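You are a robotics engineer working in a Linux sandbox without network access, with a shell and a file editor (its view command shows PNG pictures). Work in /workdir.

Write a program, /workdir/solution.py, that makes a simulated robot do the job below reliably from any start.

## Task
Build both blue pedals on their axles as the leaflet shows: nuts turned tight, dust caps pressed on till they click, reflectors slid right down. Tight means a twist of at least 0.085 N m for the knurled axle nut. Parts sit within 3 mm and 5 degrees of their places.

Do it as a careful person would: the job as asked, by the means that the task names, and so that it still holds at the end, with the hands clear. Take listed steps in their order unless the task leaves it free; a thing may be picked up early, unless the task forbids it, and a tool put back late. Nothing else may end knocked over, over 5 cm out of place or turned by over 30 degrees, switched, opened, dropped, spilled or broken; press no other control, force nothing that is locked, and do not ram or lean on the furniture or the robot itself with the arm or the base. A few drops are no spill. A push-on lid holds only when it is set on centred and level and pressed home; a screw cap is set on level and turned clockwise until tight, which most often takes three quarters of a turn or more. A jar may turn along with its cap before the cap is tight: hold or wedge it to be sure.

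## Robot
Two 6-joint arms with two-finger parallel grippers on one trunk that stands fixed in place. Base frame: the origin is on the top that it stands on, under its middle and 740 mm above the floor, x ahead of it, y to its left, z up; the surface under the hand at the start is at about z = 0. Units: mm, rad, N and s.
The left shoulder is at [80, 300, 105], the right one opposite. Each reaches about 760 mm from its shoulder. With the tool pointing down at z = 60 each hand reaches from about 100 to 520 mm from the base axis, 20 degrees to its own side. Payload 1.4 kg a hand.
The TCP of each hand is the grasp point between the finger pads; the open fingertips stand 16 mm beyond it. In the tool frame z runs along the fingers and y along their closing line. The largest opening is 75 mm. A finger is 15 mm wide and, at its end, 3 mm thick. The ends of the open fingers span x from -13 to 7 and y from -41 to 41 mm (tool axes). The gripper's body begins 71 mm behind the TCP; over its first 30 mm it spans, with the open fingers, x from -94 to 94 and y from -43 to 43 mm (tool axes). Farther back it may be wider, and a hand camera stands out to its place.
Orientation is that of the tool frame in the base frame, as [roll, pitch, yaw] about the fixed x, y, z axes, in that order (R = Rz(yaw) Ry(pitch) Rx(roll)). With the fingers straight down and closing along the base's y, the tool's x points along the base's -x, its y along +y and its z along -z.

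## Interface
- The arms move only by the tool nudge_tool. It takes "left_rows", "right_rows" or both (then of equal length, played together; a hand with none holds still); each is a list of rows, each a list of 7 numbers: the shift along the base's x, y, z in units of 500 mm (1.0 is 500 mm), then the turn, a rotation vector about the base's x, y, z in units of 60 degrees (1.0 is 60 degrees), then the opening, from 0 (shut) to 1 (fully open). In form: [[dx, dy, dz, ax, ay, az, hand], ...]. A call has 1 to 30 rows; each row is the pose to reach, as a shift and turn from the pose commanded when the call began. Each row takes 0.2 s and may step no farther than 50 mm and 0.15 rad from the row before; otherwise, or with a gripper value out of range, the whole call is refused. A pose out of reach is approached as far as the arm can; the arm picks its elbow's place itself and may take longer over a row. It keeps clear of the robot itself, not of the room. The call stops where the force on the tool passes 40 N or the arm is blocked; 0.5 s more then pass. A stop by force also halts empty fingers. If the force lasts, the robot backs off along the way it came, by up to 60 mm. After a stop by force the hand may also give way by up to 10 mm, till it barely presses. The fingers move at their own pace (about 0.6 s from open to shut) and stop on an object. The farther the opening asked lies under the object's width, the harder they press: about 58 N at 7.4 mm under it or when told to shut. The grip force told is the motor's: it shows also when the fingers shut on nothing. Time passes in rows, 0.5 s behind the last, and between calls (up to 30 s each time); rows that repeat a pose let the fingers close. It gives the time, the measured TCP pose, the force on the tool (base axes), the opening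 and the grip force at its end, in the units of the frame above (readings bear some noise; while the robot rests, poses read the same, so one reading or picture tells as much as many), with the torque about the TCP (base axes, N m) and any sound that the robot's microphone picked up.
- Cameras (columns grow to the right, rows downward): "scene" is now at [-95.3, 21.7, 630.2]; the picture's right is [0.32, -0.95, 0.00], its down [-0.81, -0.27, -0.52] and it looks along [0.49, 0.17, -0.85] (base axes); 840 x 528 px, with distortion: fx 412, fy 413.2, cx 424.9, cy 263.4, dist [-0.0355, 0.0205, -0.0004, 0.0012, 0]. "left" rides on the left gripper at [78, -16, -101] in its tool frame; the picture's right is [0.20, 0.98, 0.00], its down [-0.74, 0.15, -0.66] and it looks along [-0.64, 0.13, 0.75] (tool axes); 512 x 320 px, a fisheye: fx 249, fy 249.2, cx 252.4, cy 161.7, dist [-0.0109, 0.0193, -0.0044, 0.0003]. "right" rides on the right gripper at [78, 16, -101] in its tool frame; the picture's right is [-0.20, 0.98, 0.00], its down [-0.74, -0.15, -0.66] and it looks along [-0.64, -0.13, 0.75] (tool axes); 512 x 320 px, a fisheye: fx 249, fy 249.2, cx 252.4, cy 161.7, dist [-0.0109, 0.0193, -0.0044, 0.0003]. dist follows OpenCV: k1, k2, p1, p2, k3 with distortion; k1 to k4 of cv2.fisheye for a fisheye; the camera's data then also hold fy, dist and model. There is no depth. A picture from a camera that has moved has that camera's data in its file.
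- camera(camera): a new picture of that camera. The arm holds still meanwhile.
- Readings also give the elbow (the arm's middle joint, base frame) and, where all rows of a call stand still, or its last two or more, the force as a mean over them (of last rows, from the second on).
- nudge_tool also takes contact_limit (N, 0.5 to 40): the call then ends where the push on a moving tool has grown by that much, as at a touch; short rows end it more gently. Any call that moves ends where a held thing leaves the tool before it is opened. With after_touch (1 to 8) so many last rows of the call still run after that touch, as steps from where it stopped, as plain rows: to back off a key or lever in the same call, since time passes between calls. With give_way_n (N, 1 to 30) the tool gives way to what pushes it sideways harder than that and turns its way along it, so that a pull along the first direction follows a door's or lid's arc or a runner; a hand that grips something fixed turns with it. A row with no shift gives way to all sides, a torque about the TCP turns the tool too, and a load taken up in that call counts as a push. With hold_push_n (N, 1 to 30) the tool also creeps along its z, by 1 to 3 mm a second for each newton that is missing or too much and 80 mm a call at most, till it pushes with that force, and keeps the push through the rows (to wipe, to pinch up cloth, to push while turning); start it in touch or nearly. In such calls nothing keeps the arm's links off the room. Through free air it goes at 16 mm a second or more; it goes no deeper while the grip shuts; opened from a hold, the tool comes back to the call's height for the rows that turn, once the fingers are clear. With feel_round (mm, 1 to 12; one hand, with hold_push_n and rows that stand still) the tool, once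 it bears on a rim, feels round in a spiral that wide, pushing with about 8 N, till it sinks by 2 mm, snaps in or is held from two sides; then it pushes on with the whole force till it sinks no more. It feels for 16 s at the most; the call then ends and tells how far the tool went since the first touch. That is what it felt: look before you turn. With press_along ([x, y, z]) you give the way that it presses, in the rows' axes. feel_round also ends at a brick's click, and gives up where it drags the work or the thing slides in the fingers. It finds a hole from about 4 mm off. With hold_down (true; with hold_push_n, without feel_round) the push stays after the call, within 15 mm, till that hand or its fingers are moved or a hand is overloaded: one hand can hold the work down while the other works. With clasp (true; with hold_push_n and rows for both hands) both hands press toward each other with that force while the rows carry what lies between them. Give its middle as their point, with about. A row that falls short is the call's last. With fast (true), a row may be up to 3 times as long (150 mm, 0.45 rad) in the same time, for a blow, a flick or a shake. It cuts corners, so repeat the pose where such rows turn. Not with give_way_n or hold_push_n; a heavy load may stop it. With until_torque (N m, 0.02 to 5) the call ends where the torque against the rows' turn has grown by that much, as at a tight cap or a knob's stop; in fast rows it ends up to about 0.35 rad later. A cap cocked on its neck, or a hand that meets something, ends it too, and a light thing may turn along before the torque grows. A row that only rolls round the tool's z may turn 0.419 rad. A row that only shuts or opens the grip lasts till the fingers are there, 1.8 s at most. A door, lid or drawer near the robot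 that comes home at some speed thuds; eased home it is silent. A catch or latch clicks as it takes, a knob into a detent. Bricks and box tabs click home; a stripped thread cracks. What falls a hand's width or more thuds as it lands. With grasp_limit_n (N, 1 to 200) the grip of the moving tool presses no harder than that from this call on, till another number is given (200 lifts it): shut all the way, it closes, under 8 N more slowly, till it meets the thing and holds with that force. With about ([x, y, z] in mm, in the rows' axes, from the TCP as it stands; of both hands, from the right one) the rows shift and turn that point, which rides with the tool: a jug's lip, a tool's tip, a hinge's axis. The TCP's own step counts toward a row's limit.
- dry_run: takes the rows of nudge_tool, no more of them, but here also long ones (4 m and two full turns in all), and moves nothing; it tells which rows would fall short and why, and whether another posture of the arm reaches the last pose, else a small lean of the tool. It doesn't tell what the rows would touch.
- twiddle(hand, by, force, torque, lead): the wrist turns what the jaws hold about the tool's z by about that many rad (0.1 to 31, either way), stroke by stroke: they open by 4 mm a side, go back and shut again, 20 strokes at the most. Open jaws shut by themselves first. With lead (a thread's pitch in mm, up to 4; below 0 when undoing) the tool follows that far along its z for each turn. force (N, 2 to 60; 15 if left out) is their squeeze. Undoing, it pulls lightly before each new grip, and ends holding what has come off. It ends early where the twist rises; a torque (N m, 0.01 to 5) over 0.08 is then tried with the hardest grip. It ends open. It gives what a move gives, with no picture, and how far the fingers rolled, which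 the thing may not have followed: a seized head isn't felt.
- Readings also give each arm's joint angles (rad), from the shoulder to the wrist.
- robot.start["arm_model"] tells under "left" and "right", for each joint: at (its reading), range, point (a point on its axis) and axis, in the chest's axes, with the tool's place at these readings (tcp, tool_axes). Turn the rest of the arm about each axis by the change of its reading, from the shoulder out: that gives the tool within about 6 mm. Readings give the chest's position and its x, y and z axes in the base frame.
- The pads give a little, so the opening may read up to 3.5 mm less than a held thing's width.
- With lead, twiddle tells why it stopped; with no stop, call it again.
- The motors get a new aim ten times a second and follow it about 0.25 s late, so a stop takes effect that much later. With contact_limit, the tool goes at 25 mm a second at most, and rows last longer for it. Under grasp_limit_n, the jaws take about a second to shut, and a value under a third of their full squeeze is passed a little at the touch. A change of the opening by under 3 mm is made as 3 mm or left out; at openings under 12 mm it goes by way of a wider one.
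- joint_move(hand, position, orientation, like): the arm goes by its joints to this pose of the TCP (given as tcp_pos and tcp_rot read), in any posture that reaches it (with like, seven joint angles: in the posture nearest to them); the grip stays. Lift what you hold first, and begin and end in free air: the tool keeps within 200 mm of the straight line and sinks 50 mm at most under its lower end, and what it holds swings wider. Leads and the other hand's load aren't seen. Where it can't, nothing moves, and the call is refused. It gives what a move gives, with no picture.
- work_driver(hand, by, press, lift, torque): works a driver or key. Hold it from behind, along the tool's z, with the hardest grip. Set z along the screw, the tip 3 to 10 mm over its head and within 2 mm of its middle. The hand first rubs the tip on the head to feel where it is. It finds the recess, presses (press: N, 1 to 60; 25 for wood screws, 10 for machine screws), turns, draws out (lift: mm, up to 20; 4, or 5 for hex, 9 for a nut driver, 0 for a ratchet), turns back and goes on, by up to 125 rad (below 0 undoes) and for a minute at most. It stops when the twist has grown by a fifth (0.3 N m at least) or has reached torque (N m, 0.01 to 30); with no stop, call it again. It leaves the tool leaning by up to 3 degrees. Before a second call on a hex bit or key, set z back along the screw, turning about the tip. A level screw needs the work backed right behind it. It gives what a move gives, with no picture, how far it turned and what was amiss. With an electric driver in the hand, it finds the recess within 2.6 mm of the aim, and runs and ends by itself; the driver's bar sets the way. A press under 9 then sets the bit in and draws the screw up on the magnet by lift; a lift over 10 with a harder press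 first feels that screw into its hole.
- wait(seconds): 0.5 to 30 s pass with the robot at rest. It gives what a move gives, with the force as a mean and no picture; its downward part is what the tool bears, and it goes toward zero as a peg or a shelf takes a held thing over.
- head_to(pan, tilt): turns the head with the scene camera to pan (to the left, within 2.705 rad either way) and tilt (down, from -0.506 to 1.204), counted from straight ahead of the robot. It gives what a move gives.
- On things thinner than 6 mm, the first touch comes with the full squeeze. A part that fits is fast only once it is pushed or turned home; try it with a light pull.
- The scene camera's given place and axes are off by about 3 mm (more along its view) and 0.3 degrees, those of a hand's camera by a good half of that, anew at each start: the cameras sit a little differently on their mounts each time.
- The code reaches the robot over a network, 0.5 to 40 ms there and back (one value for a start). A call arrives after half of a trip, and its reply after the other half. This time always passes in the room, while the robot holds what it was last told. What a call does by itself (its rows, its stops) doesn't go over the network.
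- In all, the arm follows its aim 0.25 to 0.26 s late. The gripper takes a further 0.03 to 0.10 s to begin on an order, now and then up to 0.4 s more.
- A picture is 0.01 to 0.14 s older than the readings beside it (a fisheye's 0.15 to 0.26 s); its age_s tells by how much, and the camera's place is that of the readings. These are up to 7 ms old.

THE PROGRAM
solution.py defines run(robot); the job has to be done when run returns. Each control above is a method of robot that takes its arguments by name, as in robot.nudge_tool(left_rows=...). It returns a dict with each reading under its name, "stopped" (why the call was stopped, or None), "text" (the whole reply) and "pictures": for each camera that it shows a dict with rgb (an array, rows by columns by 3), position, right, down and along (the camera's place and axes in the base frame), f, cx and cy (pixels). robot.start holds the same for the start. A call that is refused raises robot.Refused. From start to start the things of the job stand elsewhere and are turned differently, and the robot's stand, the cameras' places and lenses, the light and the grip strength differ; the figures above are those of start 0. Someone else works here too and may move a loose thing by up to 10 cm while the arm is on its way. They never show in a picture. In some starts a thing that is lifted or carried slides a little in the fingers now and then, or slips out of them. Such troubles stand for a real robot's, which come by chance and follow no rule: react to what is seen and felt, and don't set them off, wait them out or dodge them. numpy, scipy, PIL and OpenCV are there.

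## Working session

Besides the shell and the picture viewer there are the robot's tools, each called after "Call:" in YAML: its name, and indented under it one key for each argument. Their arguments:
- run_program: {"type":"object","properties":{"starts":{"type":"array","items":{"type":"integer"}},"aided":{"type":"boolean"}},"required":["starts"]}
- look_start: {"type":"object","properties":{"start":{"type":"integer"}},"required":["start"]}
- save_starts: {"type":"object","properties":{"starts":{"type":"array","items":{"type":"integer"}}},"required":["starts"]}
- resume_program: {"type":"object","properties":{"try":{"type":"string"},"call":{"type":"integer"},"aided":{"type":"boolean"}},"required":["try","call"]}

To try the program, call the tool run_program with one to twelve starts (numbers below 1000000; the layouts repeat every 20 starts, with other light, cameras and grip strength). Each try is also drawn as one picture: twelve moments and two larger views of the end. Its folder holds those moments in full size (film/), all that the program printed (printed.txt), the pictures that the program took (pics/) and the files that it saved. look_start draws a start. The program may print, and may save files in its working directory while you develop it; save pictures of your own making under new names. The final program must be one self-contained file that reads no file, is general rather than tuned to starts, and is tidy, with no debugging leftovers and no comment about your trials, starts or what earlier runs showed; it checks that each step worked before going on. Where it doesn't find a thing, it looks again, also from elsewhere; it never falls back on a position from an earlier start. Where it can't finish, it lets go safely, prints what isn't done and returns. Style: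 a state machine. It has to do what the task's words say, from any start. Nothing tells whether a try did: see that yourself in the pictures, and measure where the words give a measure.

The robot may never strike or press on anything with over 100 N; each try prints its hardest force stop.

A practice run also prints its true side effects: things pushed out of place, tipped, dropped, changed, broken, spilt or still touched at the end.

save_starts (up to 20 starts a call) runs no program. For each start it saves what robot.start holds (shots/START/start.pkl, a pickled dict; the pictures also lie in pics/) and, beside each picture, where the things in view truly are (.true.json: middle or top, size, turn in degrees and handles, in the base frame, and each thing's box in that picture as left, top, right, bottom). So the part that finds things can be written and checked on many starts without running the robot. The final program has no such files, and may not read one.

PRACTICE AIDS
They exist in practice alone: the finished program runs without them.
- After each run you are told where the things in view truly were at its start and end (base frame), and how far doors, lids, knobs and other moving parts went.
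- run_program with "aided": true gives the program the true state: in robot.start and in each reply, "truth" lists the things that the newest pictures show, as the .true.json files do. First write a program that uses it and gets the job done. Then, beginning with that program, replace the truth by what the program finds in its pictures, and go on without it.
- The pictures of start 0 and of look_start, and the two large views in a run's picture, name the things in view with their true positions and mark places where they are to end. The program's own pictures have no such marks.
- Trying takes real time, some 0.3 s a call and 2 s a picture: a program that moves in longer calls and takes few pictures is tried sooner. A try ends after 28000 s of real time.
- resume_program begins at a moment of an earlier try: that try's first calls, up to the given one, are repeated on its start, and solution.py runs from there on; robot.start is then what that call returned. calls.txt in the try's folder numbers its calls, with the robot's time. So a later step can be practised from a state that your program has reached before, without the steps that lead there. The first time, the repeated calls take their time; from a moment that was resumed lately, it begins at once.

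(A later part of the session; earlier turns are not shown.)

```bash
cd /workdir && cat src/c_shapes.py src/d_world.py
```

```text
# ---------------------------------------------------------------- the things of the job

AXLE_SPACING, AXLE_TOP, SHOULDER, COLLAR = 70.0, 128.0, 106.0, 34.0
SLOT_SPACING = 37.2
RACK_PLACES = {"red": [(-110, 13), (110, 13)], "green": [(-165, 13), (165, 13)],
               "reflector": [(-54, 5), (-18, 5), (18, 5), (54, 5)]}
# kind: height of the fingertips above its foot, and its width between the fingers
GRIPS = {"red": (-1.5, 22.0), "green": (1.0, 19.0), "body": (66.5, 26.3), "nut": (2.0, 18.0), "cap": (6.0, 27.0),
         "reflector": (55.0, 7.0)}


def finger_shape(sign):
    rings = ((16, -3.6, 2.7), (6, -13.0, 4.55), (-10, -25.1, 7.4), (-48, -53.0, 23.5))
    blade = [Hull([(x, sign * y, z) for z, far, thick in rings[i:i + 2] for x in (7, far) for y in (0, thick)])
             for i in range(3)]
    root = [Box(-20, sign * 11, 60, 30, -75, -48), Box(-20, -sign * 10, 62, 65, -75, -61)]
    return Shape(blade + root, [(blade[:2], "wood", FALLS)])


def jig_shape():
    ends = (-AXLE_SPACING, AXLE_SPACING)
    collars = [Rod(x, 0, 15.0, 19.4, COLLAR) for x in ends]
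    shafts = [Rod(x, 0, 12.0, COLLAR, SHOULDER) for x in ends]
    tips = [Rod(x, 0, 7.8, SHOULDER, AXLE_TOP) for x in ends]
    posts = [Box(x, y, 12.1, 5.6, 19.4, 49.9) for x in (-107.1, 107.1) for y in (-18.3, 18.3)]
    screws = np.vstack([circle(x, y, 20.4, 3.7) for x in (-121.1, 0, 121.1) for y in (-22.9, 22.9)])
    screws[:, 6] /= 2
    marks = [(rectangle(0, 0, 19.4, 259.8, 63.7), "wood", RISES), (screws, "blue", RISES)]
    marks += [(rectangle(*post.middle[:2], 49.9, 12.1, 5.6), "wood", RISES) for post in posts]
    return Shape([Box(0, 0, 259.8, 63.7, 0, 19.4)] + collars + shafts + tips + posts,
                 [(collars, "wood", FALLS), (tips, "wood", CHANGES)], marks)


def rack_shape():
    stands = [Rod(x, 0, 14, 0, z) for x, z in RACK_PLACES["red"] + RACK_PLACES["green"]]
    marks = [(rectangle(0, 0, 5.0, 370, 35.7), "wood", RISES), (rectangle(0, 0, 23.7, 150, 36), "wood", RISES)]
    return Shape([Box(0, 0, 370, 35.7, 0, 5.0), Box(0, 0, 150, 36, 0, 23.7)] + stands, [], marks)


def body_shape():
    solids = [Rod(0, 0, 28.0, 0, 10.5), Rod(0, 0, 19.6, 10.5, 70.1), Rod(0, 0, 26.3, 70.1, 78.0),
              Box(0, 0, 60.8, 15.6, 0.7, 7.7), Box(0, 0, 60.8, 15.6, 56.6, 64.0)]
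    solids += [Box(x, 0, 12.6, 23.7, 0.8, 64.1) for x in (-36.7, 36.7)]
    slots = [(rectangle(x, 0, 64.1, 8.0, 16.7), "light", FALLS) for x in (-SLOT_SPACING, SLOT_SPACING)]
    return Shape(solids, [(solids, "blue", RISES)], [(circle(0, 0, 75.4, 5.7), "light", FALLS)] + slots)


def bearing_shape(colour, diameter, height, seal, bore):
    marks = [(circle(0, 0, height, seal), colour, STRIPE), (circle(0, 0, height - 0.8, bore), "light", FALLS)]
    return Shape([Rod(0, 0, diameter, 0, height)], [], marks)


def nut_shape():
    marks = [(circle(0, 0, 10.2, 8.45), "steel", RISES), (circle(0, 0, 9.9, 3.7), "light", FALLS)]
    return Shape([Rod(0, 0, 17.0, 0, 10.2)], [], marks)


def cap_shape():
    solids = [Rod(0, 0, 26.3, 0, 19.3)]
    return Shape(solids, [(solids, "wood", FALLS)])


def reflector_shape():
    solids = [Box(0, 0, 7.0, 15.6, 0, 63.0)]
    return Shape(solids, [(solids, "orange", RISES)], [(rectangle(0, 0, 63.0, 7.0, 15.6), "wood", RISES)])


FINGERS = {sign: finger_shape(sign) for sign in (-1, 1)}
SHAPES = {"jig": jig_shape(), "rack": rack_shape(), "body": body_shape(), "nut": nut_shape(), "cap": cap_shape(),
          "red": bearing_shape("red", 22, 8, 8.5, 6.15), "green": bearing_shape("green", 19, 7, 6.6, 4.1),
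          "reflector": reflector_shape()}


# ---------------------------------------------------------------- what is known of the room

class Thing:
    """A shape at a pose on its carrier: the table (None), a hand (its side) or another thing."""

    def __init__(self, kind, shape, base, carrier=None):
        self.kind, self.shape, self.base, self.carrier = kind, shape, base, carrier


class Edges:
    """Edge samples of several things in one picture."""

    def __init__(self, table):
        self.points, self.tangents, self.weights = table[:, :3], table[:, 3:6], table[:, 6]
        self.channels, self.kinds, self.owners = table[:, 7:].astype(int).T
        self.count = len(table)

    def values(self, picture, pixels, blur=0.0):
        """Each sample's own channel at its row of pixels."""
        values = np.zeros(pixels.shape[:2], np.float32)
        for index, channel in enumerate(Picture.CHANNELS):
            chosen = self.channels == index
            if chosen.any():
                values[chosen] = sampled(picture.plane(channel, blur), pixels[chosen])
        return values

    def responses(self, step, stripe):
        kinds = self.kinds[:, None]
        return np.select([kinds == STRIPE, kinds == CHANGES], [stripe, 0.7 * np.abs(step)], kinds * step)


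class World:
    """One Gaussian estimate of the arms' errors, the cameras' mounts and the things' poses."""

    ARM_ERRORS = {"zero": ([0.0] * 6, [0.02, 0.015, 0.025, 0.04, 0.035, 0.04]),
                  "flex": ([0, 0.0008, 0.002, 0.003, 0, 0], [1e-6, 0.0005, 0.001, 0.003, 1e-6, 1e-6]),
                  "play": (Arm.BACKLASH, [0.0012, 0.0007, 0.0006, 0.001, 0.001, 0.0009]),
                  "foot": ([5.0, 0, -2, 0, -0.01, 0], [6, 4, 4, 0.008, 0.012, 0.001]),
                  "mount": ([0.0] * 6, [1.8, 1.8, 2.5, 0.003, 0.003, 0.003]),
                  "slack": ([0.0] * 6, [0.0012, 0.0007, 0.0008, 0.0012, 0.0012, 0.0012])}
    CONTRAST = 22.0

    def __init__(self, start):
        self.arms = {side: Arm(start, side) for side in SIDES}
        self.x, self.covariance, self.blocks = np.zeros(0), np.zeros((0, 0)), {}
        self.things, self.mounts, self.fingers, self.table_colours = [], {}, {}, {}
        self.clutter = 0.0
        self.forget("scene", [3, 3, 4, 0.005, 0.005, 0.005])
        for side, arm in self.arms.items():
            for name, (mean, spread) in self.ARM_ERRORS.items():
                self.forget((side, name), spread, mean)
            self.mounts[side] = inverse(arm.pose(arm.q)) @ Picture(side, start["pictures"][side]).told
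            self.fingers[side] = [Thing("finger", FINGERS[sign], frame(), side) for sign in (-1, 1)]

    # ---- the estimate

    def forget(self, key, spread, mean=0.0):
        """Start a block of six unknowns afresh."""
        if key not in self.blocks:
            self.blocks[key] = np.arange(6) + len(self.x)
            self.x, self.covariance = np.pad(self.x, (0, 6)), np.pad(self.covariance, (0, 6))
        block = self.blocks[key]
        self.x[block] = mean
        self.covariance[block], self.covariance[:, block] = 0, 0
        self.covariance[block, block] = np.square(spread) + 1e-12

    def loosen(self, key, spread, about=np.eye(4)):
        """Allow for an unknown shift and turn, along and about the axes of a frame on the thing."""
        axes, block = about[:3, :3], self.blocks[key]
        modes = np.block([[axes, np.cross(about[:3, 3], axes.T).T], [np.zeros((3, 3)), axes]]) * spread
        self.covariance[np.ix_(block, block)] += modes @ modes.T

    def moved(self, side, turned):
        """The small errors of the joints change as these turn."""
        block, spread = self.blocks[side, "slack"], np.array(self.ARM_ERRORS["slack"][1])
        kept = np.exp(-np.minimum(np.abs(turned) / 0.03, 0.12) - np.abs(turned).max() / 0.4)
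        self.x[block] *= kept
        self.covariance[block] *= kept[:, None]
        self.covariance[:, block] *= kept
        self.loosen((side, "slack"), spread * np.sqrt(1 - kept ** 2))

    def read(self, side, reply, commands=()):
        """Take in an arm's readings after a call."""
        arm, before = self.arms[side], self.arms[side].q
        arm.read(reply)
        arm.take_up_play(before, commands)
        self.moved(side, arm.q - before)

    def put(self, thing, base, spread, carrier=None):
        thing.base, thing.carrier = base, carrier
        self.forget(thing, spread)
        if thing not in self.things:
            self.things.append(thing)
        return thing

    def drop(self, thing):
        """Take a thing out of the estimate."""
        if thing in self.things:
            self.things.remove(thing)
            block = self.blocks.pop(thing)
            self.x = np.delete(self.x, block)
            self.covariance = np.delete(np.delete(self.covariance, block, 0), block, 1)
            self.blocks = {key: other - 6 * (other > block[0]) for key, other in self.blocks.items()}

    # ---- poses

    def foot(self, side, x):
        place = self.arms[side].foot
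        return frame(place) @ nudged(x[self.blocks[side, "foot"]]) @ frame(-place)

    def joint_errors(self, side, q, x):
        zero, flex, slack = (x[self.blocks[side, name]] for name in ("zero", "flex", "slack"))
        return zero + slack + flex * self.arms[side].weight_torque(q)

    def angles(self, side, x=None):
        """The angles of an arm's links: its readings, and the play of its joints."""
        return self.arms[side].q + self.arms[side].play * (self.x if x is None else x)[self.blocks[side, "play"]]

    def tool_at(self, side, q, x=None):
        """True pose of the tool at these angles."""
        x = self.x if x is None else x
        return self.foot(side, x) @ self.arms[side].pose(q + self.joint_errors(side, q, x))

    def joints_for(self, side, goal, seed=None):
        """Angles at which the tool truly has this pose, or None."""
        q = self.arms[side].joints_for(inverse(self.foot(side, self.x)) @ goal, seed)
        if q is None:
            return None
        return q - self.joint_errors(side, q - self.joint_errors(side, q, self.x), self.x)

    def pose(self, what, x=None):
        """Pose of the table (None), a hand, a thing or the camera that took a picture."""
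        x = self.x if x is None else x
        if what is None:
            return frame()
        if isinstance(what, str):
            return self.tool_at(what, self.angles(what, x), x)
        if isinstance(what, Thing):
            own = nudged(x[self.blocks[what]]) if what in self.blocks else frame()
            return self.pose(what.carrier, x) @ what.base @ own
        if what.name == "scene":
            return what.told @ nudged(x[self.blocks["scene"]])
        return self.pose(what.name, x) @ self.mount(what.name, x)

    def mount(self, side, x=None):
        return self.mounts[side] @ nudged((self.x if x is None else x)[self.blocks[side, "mount"]])

    def slopes(self, what, known):
        """How the pose of something shifts and turns with each unknown."""
        if what in known:
            return known[what]
        slopes, pose = np.zeros((6, len(self.x))), self.pose(what)
        keys, carrier = [], None
        if isinstance(what, str):
            keys = [(what, name) for name in self.ARM_ERRORS if name != "mount"]
        elif isinstance(what, Thing):
            keys, carrier = [what] * (what in self.blocks), what.carrier
        elif what is not None:
            keys, carrier = (["scene"], None) if what.name == "scene" else ([(what.name, "mount")], what.name)
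        if carrier is not None:
            slopes += self.slopes(carrier, known)
            slopes[:3] += np.cross(slopes[3:].T, pose[:3, 3] - self.pose(carrier)[:3, 3]).T
        for index in (index for key in keys for index in self.blocks[key]):
            x = self.x.copy()
            x[index] += 1e-6
            other = self.pose(what, x)
            spin = other[:3, :3] @ pose[:3, :3].T
            slopes[:, index] = np.r_[other[:3, 3] - pose[:3, 3], spin[2, 1], spin[0, 2], spin[1, 0]] * 1e6
        known[what] = slopes
        return slopes

    # ---- seeing

    def picture(self, name, data):
        picture = Picture(name, data)
        for side in SIDES:
            for finger, sign in zip(self.fingers[side], (-1, 1)):
                finger.base = frame((0, sign * self.arms[side].width / 2, 0))
        grid = np.mgrid[150:500:14, -250:330:14, 0:1].reshape(3, -1).T
        camera = self.pose(picture)
        pixels = picture.pixels(carry(inverse(camera), grid))
        pixels = pixels[picture.shows(pixels, 20)]
        pixels = pixels[np.isinf(self.depth(picture, picture.rays(pixels), self.x))]
        if len(pixels) > 150:
            self.table_colours[name] = np.median(sampled(picture.rgb, pixels[None])[0], axis=0)
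        picture.balance(self.table_colours.get(name, Picture.TABLE))
        return picture

    def depth(self, picture, rays, x):
        """How far rays of a camera go till they meet a known thing."""
        camera, depth = self.pose(picture, x), np.full(len(rays), np.inf)
        for thing in self.things + self.fingers.get(picture.name, []):
            view = inverse(self.pose(thing, x)) @ camera
            depth = np.minimum(depth, thing.shape.hit(view[:3, 3], rays @ view[:3, :3].T))
        return depth

    @staticmethod
    def projected(picture, view, points, tangents):
        """Pixels of edge points, and the way in across each edge."""
        pixels = picture.pixels(carry(view, points))
        along = unit(picture.pixels(carry(view, points + 0.05 * tangents)) - pixels)
        return pixels, np.c_[along[:, 1], -along[:, 0]]

    def edges(self, picture, things, x):
        """The edge samples that a picture should show of these things."""
        tables, rays, needs = [np.zeros((0, 10))], [np.zeros((0, 3, 3))], [np.zeros((0, 3))]
        probes = np.array([-2.2, 0.35, 2.2, -0.35])[:, None]
        for owner, thing in enumerate(things):
            shape, view = thing.shape, inverse(self.pose(picture, x)) @ self.pose(thing, x)
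            eye = inverse(view)[:3, 3]
            groups = [(np.vstack([solid.trace(eye) for solid in solids]), channel, kind, solids)
                      for solids, channel, kind in shape.outlines]
            groups += [(loop[unit(eye - loop[:, :3])[:, 2] > 0.2], channel, kind, None)
                       for loop, channel, kind in shape.marks]
            for table, channel, kind, solids in groups:
                pixels, inward = self.projected(picture, view, table[:, :3], table[:, 3:6])
                shown = picture.shows(pixels)
                table, pixels, inward = table[shown], pixels[shown], inward[shown]
                fan = picture.rays((pixels[:, None] + probes * inward[:, None]).reshape(-1, 2))
                far = np.linalg.norm(table[:, :3] - eye, axis=1)
                need, fan = far[:, None] * [0.96, 0.985, 0.96], fan.reshape(-1, 4, 3)
                if solids:
                    own = shape.hit(eye, fan.reshape(-1, 3) @ view[:3, :3], solids).reshape(-1, 4)
                    flip = np.isfinite(own[:, 0])
                    table[flip, 3:6] *= -1
                    own[flip], fan[flip] = own[flip][:, [2, 3, 0, 1]], fan[flip][:, [2, 3, 0, 1]]
                    need[:, 1:] = own[:, 1:3] - 0.5
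                    rim = (np.isfinite(own) == [False, True, True, False]).all(1)
                    table, fan, need = table[rim], fan[rim], need[rim]
                labels = (list(Picture.CHANNELS).index(channel), kind, owner)
                tables.append(np.c_[table, np.tile(labels, (len(table), 1))])
                rays.append(fan[:, :3])
                needs.append(need)
        depth = self.depth(picture, np.vstack(rays).reshape(-1, 3), x).reshape(-1, 3)
        return Edges(np.vstack(tables)[(depth > np.vstack(needs)).all(1)])

    def linearised(self, picture, things, edges, x, known):
        """Pixels of edge samples, the way in, their range, and their slopes by each unknown."""
        camera = self.pose(picture, x)
        pixels, inward = np.zeros((2, edges.count, 2))
        ranges, slopes = np.zeros(edges.count), np.zeros((edges.count, 2, len(x)))
        for owner, thing in enumerate(things):
            own, pose = edges.owners == owner, self.pose(thing, x)
            pixels[own], inward[own] = self.projected(picture, inverse(camera) @ pose,
                                                      edges.points[own], edges.tangents[own])
            points = carry(pose, edges.points[own])
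            ranges[own] = np.linalg.norm(points - camera[:3, 3], axis=1)
            gradient = np.stack([picture.pixels(carry(inverse(camera), points + step)) - pixels[own]
                                 for step in np.eye(3) * 0.01], axis=2) * 100
            for what, origin, sign in ((thing, pose[:3, 3], 1), (picture, camera[:3, 3], -1)):
                lever = np.cross((points - origin)[:, None], gradient)
                slopes[own] += sign * np.concatenate([gradient, lever], axis=2) @ self.slopes(what, known)
        return pixels, inward, ranges, slopes

    def search(self, picture, edges, pixels, inward, slopes):
        """The likeliest of many random tries, from coarse to fine, in units of the spread."""
        share = edges.weights / edges.weights.sum()
        rows = (slopes * np.sqrt(share)[:, None, None]).reshape(-1, slopes.shape[2])
        squares, modes = np.linalg.eigh(rows.T @ rows)
        sizes, modes = np.sqrt(np.abs(squares[:-9:-1])), modes.T[:-9:-1]
        if sizes[0] < 1.0:
            return np.zeros(slopes.shape[2])
        random, shifts = np.random.default_rng(0), (slopes @ modes.T).astype(np.float32)
        blur, best, spread = max(1.0, sizes[0] / 3.5), np.zeros((1, len(sizes))), np.full(len(sizes), 1.3)
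        for _ in range(3 + 2 * int(np.log2(blur) + 0.7)):
            tries = np.vstack([best, best[random.integers(len(best), size=700)]
                               + random.normal(size=(700, len(sizes))) * spread * (sizes > blur / 5)])
            places = pixels[:, None] + (shifts @ tries.T.astype(np.float32)).transpose(0, 2, 1)
            outer, middle, inner = (edges.values(picture, places + step * (blur + 0.5) * inward[:, None],
                                                 round(blur * 0.8, 1)) for step in (-1, 0, 1))
            fits = edges.responses(inner - outer, 3 * (2 * middle - inner - outer)) / self.CONTRAST
            scores = 2.5 * edges.weights @ np.tanh(np.maximum(fits, -0.3)) - (tries ** 2).sum(1) / 2
            best = tries[np.argsort(-scores)[:12]]
            spread, blur = np.minimum(0.6, 0.8 * blur / (sizes + 1e-9)), max(1.0, blur / 1.5)
        return best[0] @ modes

    def offsets(self, picture, edges, pixels, inward, reach):
        """How far in from each sample the picture has its edge, and how plainly."""
        steps = np.arange(-reach - 3, reach + 3.1, 0.5)
        line = pixels[:, None] + steps[:, None] * inward[:, None]
        along = (inward[:, ::-1] * [1, -1])[:, None]
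        profile = sum(edges.values(picture, line + side * along) for side in (-1, 0, 1)) / 3
        response = edges.responses(6 * gaussian_filter1d(profile, 1.3, order=1),
                                   -30 * gaussian_filter1d(profile, 2.0, order=2)) / self.CONTRAST
        before, here, after = response[:, 5:-7], response[:, 6:-6], response[:, 7:-5]
        merit = np.where((here > before) & (here >= after), np.tanh(here / 1.5), 0)
        peak = np.arange(edges.count), (merit * np.exp(-(steps[6:-6] / reach) ** 2)).argmax(1)
        bend = np.minimum(before + after - 2 * here, -1e-6)
        offsets = (steps[6:-6] + 0.25 * (before - after) / bend)[peak]
        return np.clip(offsets, -reach, reach), np.clip(2.2 * merit[peak] - 0.25, 0, 1)

    def fit(self, picture, things):
        """Fit things to a picture: the estimate, its covariance, and each thing's match and evidence."""
        z, information, known = np.zeros(len(self.x)), np.eye(len(self.x)), {}
        spread = np.sqrt(self.covariance.diagonal())[:, None]
        root = spread * np.linalg.cholesky(self.covariance / spread / spread.T + 1e-8 * information)
        match, evidence = np.zeros((2, len(things)))
        for reach in (None, 3.5, 2.5, 2.0):
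            x = self.x + root @ z
            if reach != 2.0:
                edges = self.edges(picture, things, x)
            if edges.count < 4:
                return self.x, self.covariance, match * 0, evidence * 0
            pixels, inward, ranges, slopes = self.linearised(picture, things, edges, x, known)
            if reach is None:
                z = self.search(picture, edges, pixels, inward, slopes @ root)
                continue
            offsets, plain = self.offsets(picture, edges, pixels, inward, reach)
            rows = np.einsum("ij,ijk->ik", inward, slopes) @ root
            noise = np.hypot(0.25, 0.15 * picture.focal[0] / ranges)
            targets, misses = offsets + rows @ z, offsets
            for scale in (reach, reach / 2, reach / 3.5):
                weights = edges.weights * plain / noise ** 2 / (1 + (misses / scale) ** 2) ** 2
                information = np.eye(len(z)) + rows.T @ (rows * weights[:, None])
                z = np.linalg.solve(information, rows.T @ (weights * targets))
                misses = targets - rows @ z
            evidence = np.bincount(edges.owners, edges.weights, len(things))
            hits = edges.weights * plain * np.exp(-(misses / (2.5 * noise)) ** 2)
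            match = np.bincount(edges.owners, hits, len(things)) / (evidence + 1e-9)
        covariance = root @ np.linalg.solve(information, root.T)
        return self.x + root @ z, (covariance + covariance.T) / 2, match, evidence

    def observe(self, picture, things, least=0.45):
        """Take in what a picture shows of things; tells how well each one matched."""
        x, covariance, match, evidence = self.fit(picture, things)
        good = [thing for thing, value in zip(things, match) if value > least]
        if good and (evidence[match <= least] > 0).any():
            x, covariance, _, _ = self.fit(picture, good)
        if good:
            self.x, self.covariance = x, covariance
        return dict(zip(things, zip(match, evidence)))

    def seek(self, picture, thing, spread, about=np.eye(4), gain=0.08, least=0.42):
        """Fit one thing, as shifted if it then matches better by gain; tells how well it matches."""
        kept = self.covariance.copy()
        x, covariance, match, _ = self.fit(picture, [thing])
        self.loosen(thing, spread, about)
        other = self.fit(picture, [thing])
        if other[2][0] > max(least, match[0] + gain) and other[3][0] > 2:
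            x, covariance, match, _ = other
        self.x, self.covariance = (x, covariance) if match[0] > least else (self.x, kept)
        return match[0]
```

```bash
cd /workdir && cat src/e_find.py src/f_room.py
```

```text
# ---------------------------------------------------------------- finding things on the table

CELL = 2.0
TABLE_GRID = np.mgrid[70:650:CELL, -440:440:CELL].transpose(1, 2, 0)

# kind: channel, its change from the table's value, and the height, length and width of the patch that it makes
PATCHES = {"jig": ("wood", 30, 19, 260, 64), "rack": ("wood", 25, 10, 370, 36), "body": ("blue", 90, 40, 70, 36),
           "cap": ("wood", -50, 12, 26, 26), "nut": ("steel", 25, 8, 16, 16), "red": ("red", 12, 7, 20, 20),
           "green": ("green", 12, 6, 18, 18), "reflector": ("orange", 50, 25, 16, 16)}


def top_view(world, picture, height):
    """Evenly lit colours on a level grid, the cells that no known thing hides, and how unlike the table they are."""
    rays = carry(inverse(world.pose(picture)), np.insert(TABLE_GRID.reshape(-1, 2), 2, height, axis=1))
    pixels = picture.pixels(rays)
    free = (picture.shows(pixels) & np.isinf(world.depth(picture, unit(rays), world.x))).reshape(TABLE_GRID.shape[:2])
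    colours = sampled(picture.rgb, pixels.reshape(TABLE_GRID.shape))
    smooth = cv2.GaussianBlur(colours, (0, 0), 1.0)
    unlike = np.abs(smooth @ Picture.CHANNELS["steel"]) * Picture.TABLE.sum() / (smooth.sum(2) + 10)
    bare = np.float32(free & (unlike < 14))[..., None]
    around = cv2.blur(np.dstack([colours * bare, bare]), (61, 61)) + 0.01 * np.r_[Picture.TABLE, 1]
    return np.float32(colours * Picture.TABLE * around[..., 3:] / around[..., :3]), free, unlike


def clutter_heights(world, picture):
    """A careful guess of how high unknown things stand: leaflets rise steeply, the rest lies low."""
    colours, free, unlike = top_view(world, picture, 0.0)
    free = cv2.erode(np.uint8(free), np.ones((7, 7)))
    strange = cv2.morphologyEx(free * (unlike > 24), cv2.MORPH_OPEN, np.ones((4, 4)))
    paper = strange * (colours.min(2) > 115) * (TABLE_GRID[..., 0] > 400)
    paper, leaflets = cv2.morphologyEx(paper, cv2.MORPH_OPEN, np.ones((6, 6))), np.zeros_like(strange)
    for outline in cv2.findContours(paper, cv2.RETR_EXTERNAL, cv2.CHAIN_APPROX_SIMPLE)[0]:
        if cv2.contourArea(outline) > 400:
            cv2.fillConvexPoly(leaflets, cv2.convexHull(outline), 1)
    return 25.0 * (strange | leaflets) + 3.5 * CELL * cv2.distanceTransform(leaflets, cv2.DIST_L2, 3)


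def seeds(world, picture, kind, count):
    """Poses at which a view from above has the patch that a kind of thing would make."""
    channel, change, height, length, width = PATCHES[kind]
    colours, free, unlike = top_view(world, picture, height)
    view = np.float32(np.clip((colours - Picture.TABLE) @ Picture.CHANNELS[channel] / change, -0.3, 1) * free)
    crowd = np.maximum(view, cv2.morphologyEx(np.uint8(free & (unlike > 24)), cv2.MORPH_OPEN, np.ones((14, 14))))
    reach = int(length / 2 / CELL) + 8
    cells = np.mgrid[-reach:reach + 1, -reach:reach + 1].transpose(1, 2, 0) * CELL
    yaws = [0.0] if length == width else np.arange(0, np.pi, 24 / length)
    scores = []
    for yaw in yaws:
        beyond = np.abs(cells @ turn(UP * yaw)[:2, :2]) - [length / 2, width / 2]
        beyond = np.linalg.norm(cells, axis=2) - length / 2 if length == width else beyond.max(2)
        inner, outer = beyond < 0, (beyond > 3) & (beyond < 12)
        scores.append(cv2.filter2D(view, -1, inner / inner.sum()) - cv2.filter2D(crowd, -1, outer / outer.sum()))
    open_table = cv2.dilate(np.float32(world.clutter), np.ones((length // 8,) * 2)) < 50
    best, turned = np.max(scores, axis=0) * open_table, np.argmax(scores, axis=0)
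    for _ in range(count):
        cell = np.unravel_index(best.argmax(), best.shape)
        if best[cell] < 0.15:
            return
        yield upright(*TABLE_GRID[cell], 0, yaws[turned[cell]])
        best[np.linalg.norm(TABLE_GRID - TABLE_GRID[cell], axis=2) < width] = 0


def on_table(shift, yaw):
    """Spread of a thing that stands on the table."""
    return [shift, shift, 0.02, 1e-4, 1e-4, yaw]


def find(world, picture, kind, least=0.5):
    """The best match of a kind of thing that is not yet known, taken into the world; or None."""
    thing, best = Thing(kind, SHAPES[kind], None), (least, None)
    spread = {"jig": on_table(4, 0.04), "rack": [14, 5, 0.02, 1e-4, 1e-4, 0.04], "body": on_table(8, 0.25),
              "reflector": on_table(8, 0.4)}.get(kind, on_table(4, 1e-4))
    turns = np.arange(4) * np.pi / 4 if kind in ("body", "reflector") else [0.0]
    for seed in list(seeds(world, picture, kind, 16 if len(turns) == 1 else 4)):
        for yaw in turns:
            world.put(thing, seed @ upright(0, 0, 0, yaw), spread)
            x, _, match, evidence = world.fit(picture, [thing])
            score = match[0] * evidence[0] / (evidence[0] + 1)
            if score > best[0]:
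                best = score, world.pose(thing, x)
        if best[0] > 0.65:
            break
    if best[1] is None:
        return world.drop(thing)
    world.put(thing, best[1], spread)
    world.observe(picture, [thing], 0.0)
    return thing


# ---------------------------------------------------------------- room to move

def lattice(*spans):
    return np.stack(np.meshgrid(*(np.linspace(*span) for span in spans)), axis=-1).reshape(-1, 3)


def gripper_points(side, width):
    """Points on the fingers, the gripper, its camera and the wrist, in the tool's axes."""
    points = []
    for sign, finger in FINGERS.items():
        blade = np.vstack([solid.edges[::2, :3] for solid in finger.solids[:3]] + [finger.solids[0].corners])
        root = lattice((-87, 10, 13), (-4 * sign, 26 * sign, 5), (-46, -46, 1))
        points.append(np.vstack([blade, root]) + (0, sign * width / 2, 0))
    camera = -16 if side == "left" else 16
    points += [lattice((-87, 12, 12), (-44, 44, 11), (-62, -62, 1)),
               lattice((-97, 12, 13), (-44, 44, 11), (-71, -71, 1)),
               lattice((10, 66, 8), (camera - 10, camera + 10, 3), (-104, -104, 1)),
               lattice((66, 98, 5), (camera - 12, camera + 12, 4), (-96, -120, 4)),
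               lattice((-97, -12, 4), (-40, 40, 4), (-90, -140, 3)),
               lattice((-115, -10, 4), (-32, 32, 3), (-150, -260, 4))]
    return np.vstack(points)


class Room:
    """Heights of everything that stands on the table, grown by several margins."""

    MARGINS = (1, 3, 6, 10, 16, 26)

    def __init__(self, world, without=()):
        heights = np.float32(world.clutter + np.zeros(TABLE_GRID.shape[:2]))
        for thing in world.things:
            if thing in without or thing.carrier in SIDES:
                continue
            pose = world.pose(thing)
            for solid in thing.shape.solids:
                corners, patch = carry(pose, solid.corners), np.zeros_like(heights)
                cells = np.int32((corners[:, :2] - TABLE_GRID[0, 0])[:, ::-1] / CELL * 16)
                cv2.fillConvexPoly(patch, cv2.convexHull(cells), corners[:, 2].max(), shift=4)
                heights = np.maximum(heights, patch)
        discs = [cv2.getStructuringElement(cv2.MORPH_ELLIPSE, (int(margin / CELL) * 2 + 1,) * 2)
                 for margin in self.MARGINS]
        self.heights = np.array([cv2.dilate(heights, disc) + margin for disc, margin in zip(discs, self.MARGINS)])

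    def gaps(self, points):
        """For each margin, how far the points stay above what is under them."""
        cells = np.clip(np.rint((points[:, :2] - TABLE_GRID[0, 0]) / CELL).astype(int), 0,
                        np.array(TABLE_GRID.shape[:2]) - 1)
        return (points[:, 2] - self.heights[:, cells[:, 0], cells[:, 1]]).min(1)

    def clearance(self, points):
        """The widest margin that these points keep."""
        kept = (self.gaps(points) > 0).sum()
        from_head_pole = np.linalg.norm(points[:, :2], axis=1).min() - 40
        return min(self.MARGINS[kept - 1] if kept else 0, from_head_pole)
```

```bash
cd /workdir && cat src/g_hand.py src/h_plan.py
```

```text
# ---------------------------------------------------------------- moving a hand

class Trouble(Exception):
    """A step did not go as planned."""


class Hand:
    """Moves one arm to true poses, making up for the friction and play of its soft joints."""

    DOWNWARD = np.array([1, 1, 1, -1, 1, 1])

    def __init__(self, robot, world, side):
        self.robot, self.world, self.side, self.arm = robot, world, side, world.arms[side]
        self.extra_lead = np.array([-Arm.BACKLASH, Arm.BACKLASH])
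        self.in_step = False
        self.held = None
        self.sounds = []

    @property
    def pose(self):
        return self.world.pose(self.side)

    @property
    def q(self):
        return self.world.angles(self.side)

    @property
    def own(self):
        """Pose of the held thing in the tool's axes."""
        return inverse(self.pose) @ self.world.pose(self.held)

    @property
    def pads(self):
        """The middle of the pads in the held thing's axes."""
        return inverse(self.own) @ frame((2, 0, 12))

    @property
    def grips(self):
        """Whether the fingers are as far apart as the held thing is wide."""
        return self.held is not None and -4.5 < self.arm.width - GRIPS[self.held.kind][1] < 2

    def joints(self, pose, seed=None):
        q = self.world.joints_for(self.side, pose, self.q if seed is None else seed)
        if self.arm.room(q) < 0.005:
            raise Trouble("a pose is out of reach")
        return q

    def outlook(self, outward, reach, height, lean, roll=0):
        """Joint angles for a place about the arm's foot; degrees count away from the other arm."""
        heading, roll = np.radians([outward, roll]) * (1 if self.side == "left" else -1)
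        place = carry(upright(*self.arm.foot[:2], 0, heading), (reach, 0, height))
        return self.arm.joints_for(frame(place, tool_axes(heading, np.radians(lean), roll)))

    def points(self, width=None):
        """Points of the gripper and of what it holds, in the tool's axes."""
        points = gripper_points(self.side, self.arm.width if width is None else width)
        if self.held:
            edges = np.vstack([solid.edges[::3, :3] for solid in self.held.shape.solids])
            points = np.vstack([points, carry(self.own, edges)])
        return points

    # ---- commands

    def leading(self, q, ways=0.0):
        """The command that draws each joint to q from one side, or lets it rest there."""
        low, high = self.extra_lead
        command = q - Arm.SAG + (high + low) / 2 + ways * (self.arm.friction(q) + (high - low) / 2)
        return np.clip(command, self.arm.limits[:, 0] + 0.003, self.arm.limits[:, 1] - 0.003)

    def learn(self, goal, ways):
        """Lead further next time where a sliding joint fell short."""
        short = np.clip(goal - self.q, -0.008, 0.008) * np.abs(ways)
        self.extra_lead[np.int32(ways > 0), range(6)] += short / 5

    def send(self, commands, opening=None, **options):
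        """Play joint commands as rows."""
        arm, steps, last = self.arm, [], self.arm.command
        arm.opening = arm.opening if opening is None else opening
        for command in commands:
            step = difference(arm.pose(command), arm.pose(last))
            count = int(max(np.linalg.norm(step[:3]) / 32, np.linalg.norm(step[3:]) / 0.11,
                            np.abs(command - last).max() / 0.13)) + 1
            steps += list(np.linspace(last, command, count + 1)[1:])
            last = command
        for first in range(0, len(steps), 30):
            part = steps[first:first + 30]
            rows = arm.rows(part, [arm.opening] * len(part))
            reply = self.robot.nudge_tool(**{self.side + "_rows": rows}, **options)
            self.world.read(self.side, reply, part)
            self.sounds.append(str(reply.get("heard")))
            if reply["stopped"] or "out of reach" in reply["text"]:
                arm.command, self.in_step = self.leading(arm.q), False
                raise Trouble(reply["stopped"] or "the arm fell short")
            arm.command = part[-1]
        return reply

    def get_in_step(self, q):
        """Give the arm an absolute command, so that the rows count from a known one."""
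        told = self.arm.pose(q)
        reply = self.robot.joint_move(hand=self.side, position=told[:3, 3].tolist(),
                                      orientation=Rotation.from_matrix(told[:3, :3]).as_euler("xyz").tolist(),
                                      like=np.insert(q, 2, 0.0).tolist())
        self.world.read(self.side, reply)
        self.arm.command, self.in_step = q, True

    def follow(self, path, opening=None, rest=3):
        """Draw the joints along a path; tells the reply and the way that each joint went last."""
        place, ways, commands = self.q, np.zeros(6), []
        for index, q in enumerate(path):
            ahead = path[min(index + 2, len(path) - 1)] - place
            wanted = np.sign(np.where(np.abs(q - place) > 0.002, q - place, ahead * (np.abs(ahead) > 0.002)))
            ways = np.where(wanted != 0, wanted, ways)
            if not commands:
                commands.append(self.leading(place, 0.85 * ways))
            place = np.where(ways != 0, q, place)
            commands.append(self.leading(place, ways))
        return self.send(commands + commands[-1:] * rest, opening), ways

    # ---- moves

    def through(self, poses):
        """Move the tool through poses that lie close together."""
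        path = [self.q]
        for pose in poses:
            path.append(self.joints(pose, path[-1]))
        return self.follow(path[1:])[0]

    def glide(self, goal, pace=4.0):
        """Move the tool straight to a pose."""
        first = self.pose
        step = difference(goal, first)
        count = int(max(np.linalg.norm(step[:3]), 150 * np.linalg.norm(step[3:])) / pace) + 1
        return self.through([between(first, goal, share) for share in np.linspace(0, 1, count + 1)[1:]])

    def lifted(self, q, rise):
        """Joint angles with the tool higher up: straight above if the arm can, else by its shoulder."""
        tool = self.world.tool_at(self.side, q)
        higher = self.world.joints_for(self.side, shifted(tool, UP * rise), q)
        if self.arm.room(higher) > min(0.05, self.arm.room(q) - 0.01):
            return higher
        return q - np.eye(6)[1] * rise / max(np.linalg.norm((tool[:3, 3] - self.arm.foot)[:2]), 200)

    def rise(self, least=0.0):
        """Draw the tool and what it holds up out of whatever is round them."""
        gap = Room(self.world).gaps(carry(self.pose, self.points()))[2]
        rises = np.linspace(0, max(least, 8 - gap), int(max(least, 8 - gap) / 6) + 2)[1:]
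        if rises[-1] > 0:
            self.follow([self.lifted(self.q, rise) for rise in rises])

    def travel(self, goal, opening=None):
        """Go to joint angles over everything between, and over where a pedal body might have been put."""
        room, start = Room(self.world), self.q
        points = np.vstack([self.points(), self.points(opening)])

        def placed(q):
            return carry(self.world.tool_at(self.side, q), points)

        shares = np.linspace(0, 1, int(np.abs(goal - start).max() / 0.03) + 2)
        ends = [min(room.clearance(placed(q)), 16) for q in (start, goal)]
        needed = np.interp(shares, (0, 0.15, 0.85, 1), (ends[0], 16, 16, ends[1]))
        for height in range(90, 280, 15):
            first, last = (self.lifted(q, max(0, height - placed(q)[:, 2].min())) for q in (start, goal))
            if all(room.clearance(placed(first + (last - first) * share)) >= least
                   for share, least in zip(shares, needed)):
                break
        else:
            raise Trouble("no free way")
        corners = [start, first, last, goal]
        legs = [(one, other) for one, other in zip(corners, corners[1:]) if np.abs(other - one).max() > 1e-3]
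        path = [q for one, other in legs for q in np.linspace(one, other, int(np.abs(other - one).max() / 0.07) + 2)[1:]]
        ways = self.follow(path or [goal], opening)[1]
        if legs:
            self.learn(goal, ways * (np.abs(goal - legs[-1][0]) > 0.03))

    def park(self):
        parked = self.outlook(20, 270, 215, 18)
        if np.abs(parked - self.q).max() > 0.08:
            self.travel(parked)

    def settle(self, goal, within, point=(0, 0, 10), tries=8):
        """Come down to a pose, each joint from its side, till a point of the tool is where it should be."""
        q, ways = self.joints(goal), self.DOWNWARD
        for attempt in range(tries):
            back, end = q - 0.012 * ways, self.leading(q, ways)
            self.send([self.leading(back, -ways)] * 2 + list(np.linspace(self.leading(back, ways), end, 4)) + [end] * 3)
            self.learn(q, ways)
            miss = carry(self.pose, point) - carry(goal, point)
            if np.linalg.norm(miss * (1, 1, 0.4)) < within * (1 + attempt / tries):
                break

    def press(self, goal, force):
        """Push the held thing straight down where it stands, by bending each joint as that force would."""
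        q = self.joints(goal)
        levers = self.arm.jacobian(q, carry(self.arm.pose(q), self.own[:3, 3]))[2] / 1000
        command = self.leading(q, self.DOWNWARD * [0, 1, 1, 1, 0, 0]) - force * levers / Arm.STIFFNESS
        return self.send(list(np.linspace(self.arm.command, command, 4)[1:]) + [command] * 3)

    def relax(self):
        """Stop pushing."""
        self.send(list(np.linspace(self.arm.command, self.leading(self.q), 6)[1:]) + [self.leading(self.q)])
        self.send([self.leading(self.q)] * 2)

    def shut(self, force):
        self.send([self.leading(self.q)] * 7, 0, grasp_limit_n=force)

    def open(self, width):
        self.send([self.leading(self.q)] * 4, width)

    def take(self, thing):
        """From now on a thing rides between the pads, square to them."""
        own = inverse(self.pose) @ self.world.pose(thing)
        axes = turn(np.cross(own[:3, 2], unit(own[:3, 2] * (1, 0, 1)))) @ own[:3, :3]
        if thing.kind == "reflector":
            axes = turn(np.cross(axes[:, 0], (0, np.sign(axes[1, 0]), 0))) @ axes
        pinched = UP * (GRIPS[thing.kind][0] + 3)
        self.world.put(thing, frame(carry(own, pinched) * (1, 0, 1) - axes @ pinched, axes), [0, 0, 0, 0, 0, 0.02], self.side)
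        self.held = thing
        self.world.loosen(thing, [0.7, 0.15, 0.4, 0.003, 0.012, 0.003], self.pads)

    # ---- looking

    def look(self, without=None):
        """Take a picture, and take in what it shows of the known things."""
        picture = self.world.picture(self.side, self.robot.camera(camera=self.side)["pictures"][self.side])
        things = [thing for thing in self.world.things if thing is not without]
        self.world.observe(picture, things + self.world.fingers[self.side])
        return picture

    def watch(self):
        """Look, and see whether the held thing has slid."""
        if not self.grips:
            raise Trouble("the " + self.held.kind + " has slipped out")
        picture = self.look(self.held)
        return self.world.seek(picture, self.held, [2.0, 0.1, 2.0, 0.003, 0.08, 0.02], self.pads)


# ---------------------------------------------------------------- choosing a hand and a grip

FINGER_ROOM = 14.0
LEANS = np.radians([12, 18, 24, 30, 36])
HEADINGS = np.radians(np.arange(-180, 180, 15))
OBLONG = ("body", "reflector")

Transfer = namedtuple("Transfer", "cost thing seat hand lean first last")


def level(pose):
    return upright(*pose[:3, 3], yaw_of(pose))


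class Seat:
    """A place for one part, with the heights of its foot where it enters, is let go and comes to rest."""

    def __init__(self, world, kind, carrier, base, heights):
        self.world, self.kind, self.carrier, self.base = world, kind, carrier, base
        self.entry, self.low, self.home = heights
        self.part, self.fastened = None, kind not in ("nut", "cap")

    def pose(self, height):
        pose = level(self.world.pose(self.carrier) @ self.base)
        pose[2, 3] = height
        return pose

    def place_of(self, thing):
        """Where the foot of a thing is: across the seat, and its height."""
        return carry(inverse(self.pose(0)), self.world.pose(thing)[:3, 3])

    def holds(self, thing):
        """Whether a thing rests in the seat; a nut may still be at the start of its thread."""
        pose = inverse(self.pose(0)) @ self.world.pose(thing)
        top = {"nut": self.low + 1.5, "green": self.home + 2.8}.get(self.kind, self.home + 2)
        square = self.kind not in OBLONG or abs(wrapped(yaw_of(pose), np.pi)) < 0.12
        return np.linalg.norm(pose[:2, 3]) < 2.5 and pose[2, 3] < top and pose[2, 2] > 0.995 and square


def grip_pose(kind, heading, lean):
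    """The tool, leaning toward heading, on a thing that stands at the origin."""
    axes = tool_axes(heading, lean)
    tip = carry(upright(0, 0, 0, heading), (4.8 * lean - 5, 0, GRIPS[kind][0]))
    return frame(tip - axes @ (7, 0, 16), axes)


def stance_cost(hand, room, poses, width):
    """How awkward it is for a hand to take these poses, one after the other."""
    points, q, cost = gripper_points(hand.side, width), None, 0.0
    for pose in poses:
        q = hand.world.joints_for(hand.side, pose, q)
        spare = hand.arm.room(q)
        clearance = room.clearance(carry(pose, points)) if spare > 0.06 else 0
        if clearance <= 0:
            return np.inf
        cost = max(cost, 0.06 / spare + 1.5 / clearance + 0.5 * q[5] ** 2 + 0.3 * max(0, 0.9 - q[2]) ** 2)
    return cost


def outward(hand, pose):
    """Heading from the arm's foot to a pose, counted from that pose's own axes."""
    return np.arctan2(*(pose[:3, 3] - hand.arm.foot)[1::-1]) - yaw_of(pose)


def stances(hand, room, kind, pose, rises, lean):
    """Cost of each heading, counted from the thing's own axes, for gripping it at a pose and above."""
    costs = np.full(len(HEADINGS), np.inf)
    for index, heading in enumerate(HEADINGS):
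        across_faces = abs(wrapped(heading - np.pi / 2, np.pi)) < 1e-6
        if abs(wrapped(heading - outward(hand, pose))) < 1.75 and (kind != "reflector" or across_faces):
            tool = level(pose) @ grip_pose(kind, heading, lean)
            costs[index] = stance_cost(hand, room, [shifted(tool, UP * rise) for rise in rises],
                                       GRIPS[kind][1] + FINGER_ROOM)
    return costs


def transfers(hands, things, seats):
    """The easiest transfer of each thing to each seat."""
    world, kind = hands[0].world, things[0].kind
    rooms, empty = {thing: Room(world, [thing]) for thing in things}, Room(world, things)
    hover = SHAPES[kind].height - GRIPS[kind][0] + 25
    turned = (np.abs(wrapped(HEADINGS[:, None] - HEADINGS, np.pi)) > 1e-6) & (kind in OBLONG)
    best = {pair: Transfer(np.inf, *pair, None, 0, 0, 0) for pair in product(things, seats)}
    for hand, lean in product(hands, LEANS):
        ends = {seat: stances(hand, empty, kind, seat.pose(seat.entry), (15, max(seat.low - seat.entry, -60)), lean)
                for seat in seats}
        for thing in things:
            starts = stances(hand, rooms[thing], kind, world.pose(thing), (0, hover), lean)
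            for seat in seats:
                costs = np.where(turned, np.inf, starts[:, None] + ends[seat]) + 2 * lean
                first, last = np.unravel_index(costs.argmin(), costs.shape)
                if costs.min() < best[thing, seat].cost:
                    best[thing, seat] = Transfer(costs.min(), thing, seat, hand, lean, HEADINGS[first], HEADINGS[last])
    return best


def next_transfer(hands, things, seats):
    """The easiest transfer in the easiest way of sharing the things out among the seats."""
    best = transfers(hands, things, seats)
    costs = np.array([[min(best[thing, seat].cost, 100) for seat in seats] for thing in things])
    return min((best[things[row], seats[column]] for row, column in zip(*linear_sum_assignment(costs))),
               key=lambda transfer: transfer.cost)


def stopover(hands, thing, seat):
    """A transfer to a free spot of the table that both arms reach, turned as the seat is."""
    world, size = hands[0].world, np.abs(thing.shape.corners[:, :2]).max()
    room = Room(world, [thing])
    spots = [(x, y) for x, y in lattice((130, 340, 8), (-150, 150, 11), (0, 0, 1))[:, :2]
             if room.gaps(circle(x, y, 0, size + 5)[:, :3])[4] > -17 and room.gaps(np.array([[x, y, 0]]))[5] > -27]
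    for x, y in sorted(spots, key=lambda spot: np.hypot(spot[0] - 220, spot[1]))[:6]:
        spot = Seat(world, thing.kind, None, upright(x, y, 0, yaw_of(seat.pose(0))), (0, 0, 0))
        transfer = transfers(hands, [thing], [spot])[thing, spot]
        if np.isfinite(transfer.cost):
            return transfer
    raise Trouble("no hand can take the " + thing.kind)


def best_turning(hands, seat):
    """Hand, lean and headings for the longest easy clockwise stroke on the nut of a seat."""
    room, pose, best = Room(seat.world, [seat.part]), seat.pose(seat.home), (0.0,)
    for hand, lean in product(hands, LEANS):
        sides = []
        for step in np.radians([5, -5]):
            heading = outward(hand, pose)
            for _ in range(12):
                tool = pose @ grip_pose("nut", heading + step, lean)
                if stance_cost(hand, room, [tool, shifted(tool, UP * 22)], GRIPS["nut"][1] + FINGER_ROOM) > 2.6:
                    break
                heading += step
            sides.append(heading)
        merit = sides[0] - sides[1] - 1.5 * lean + 1
        if sides[0] - sides[1] > 0.5 and merit > best[0]:
            best = merit, hand, lean, *sides
    if not best[0]:
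        raise Trouble("no hand can turn the nut")
    return best[1:]
```

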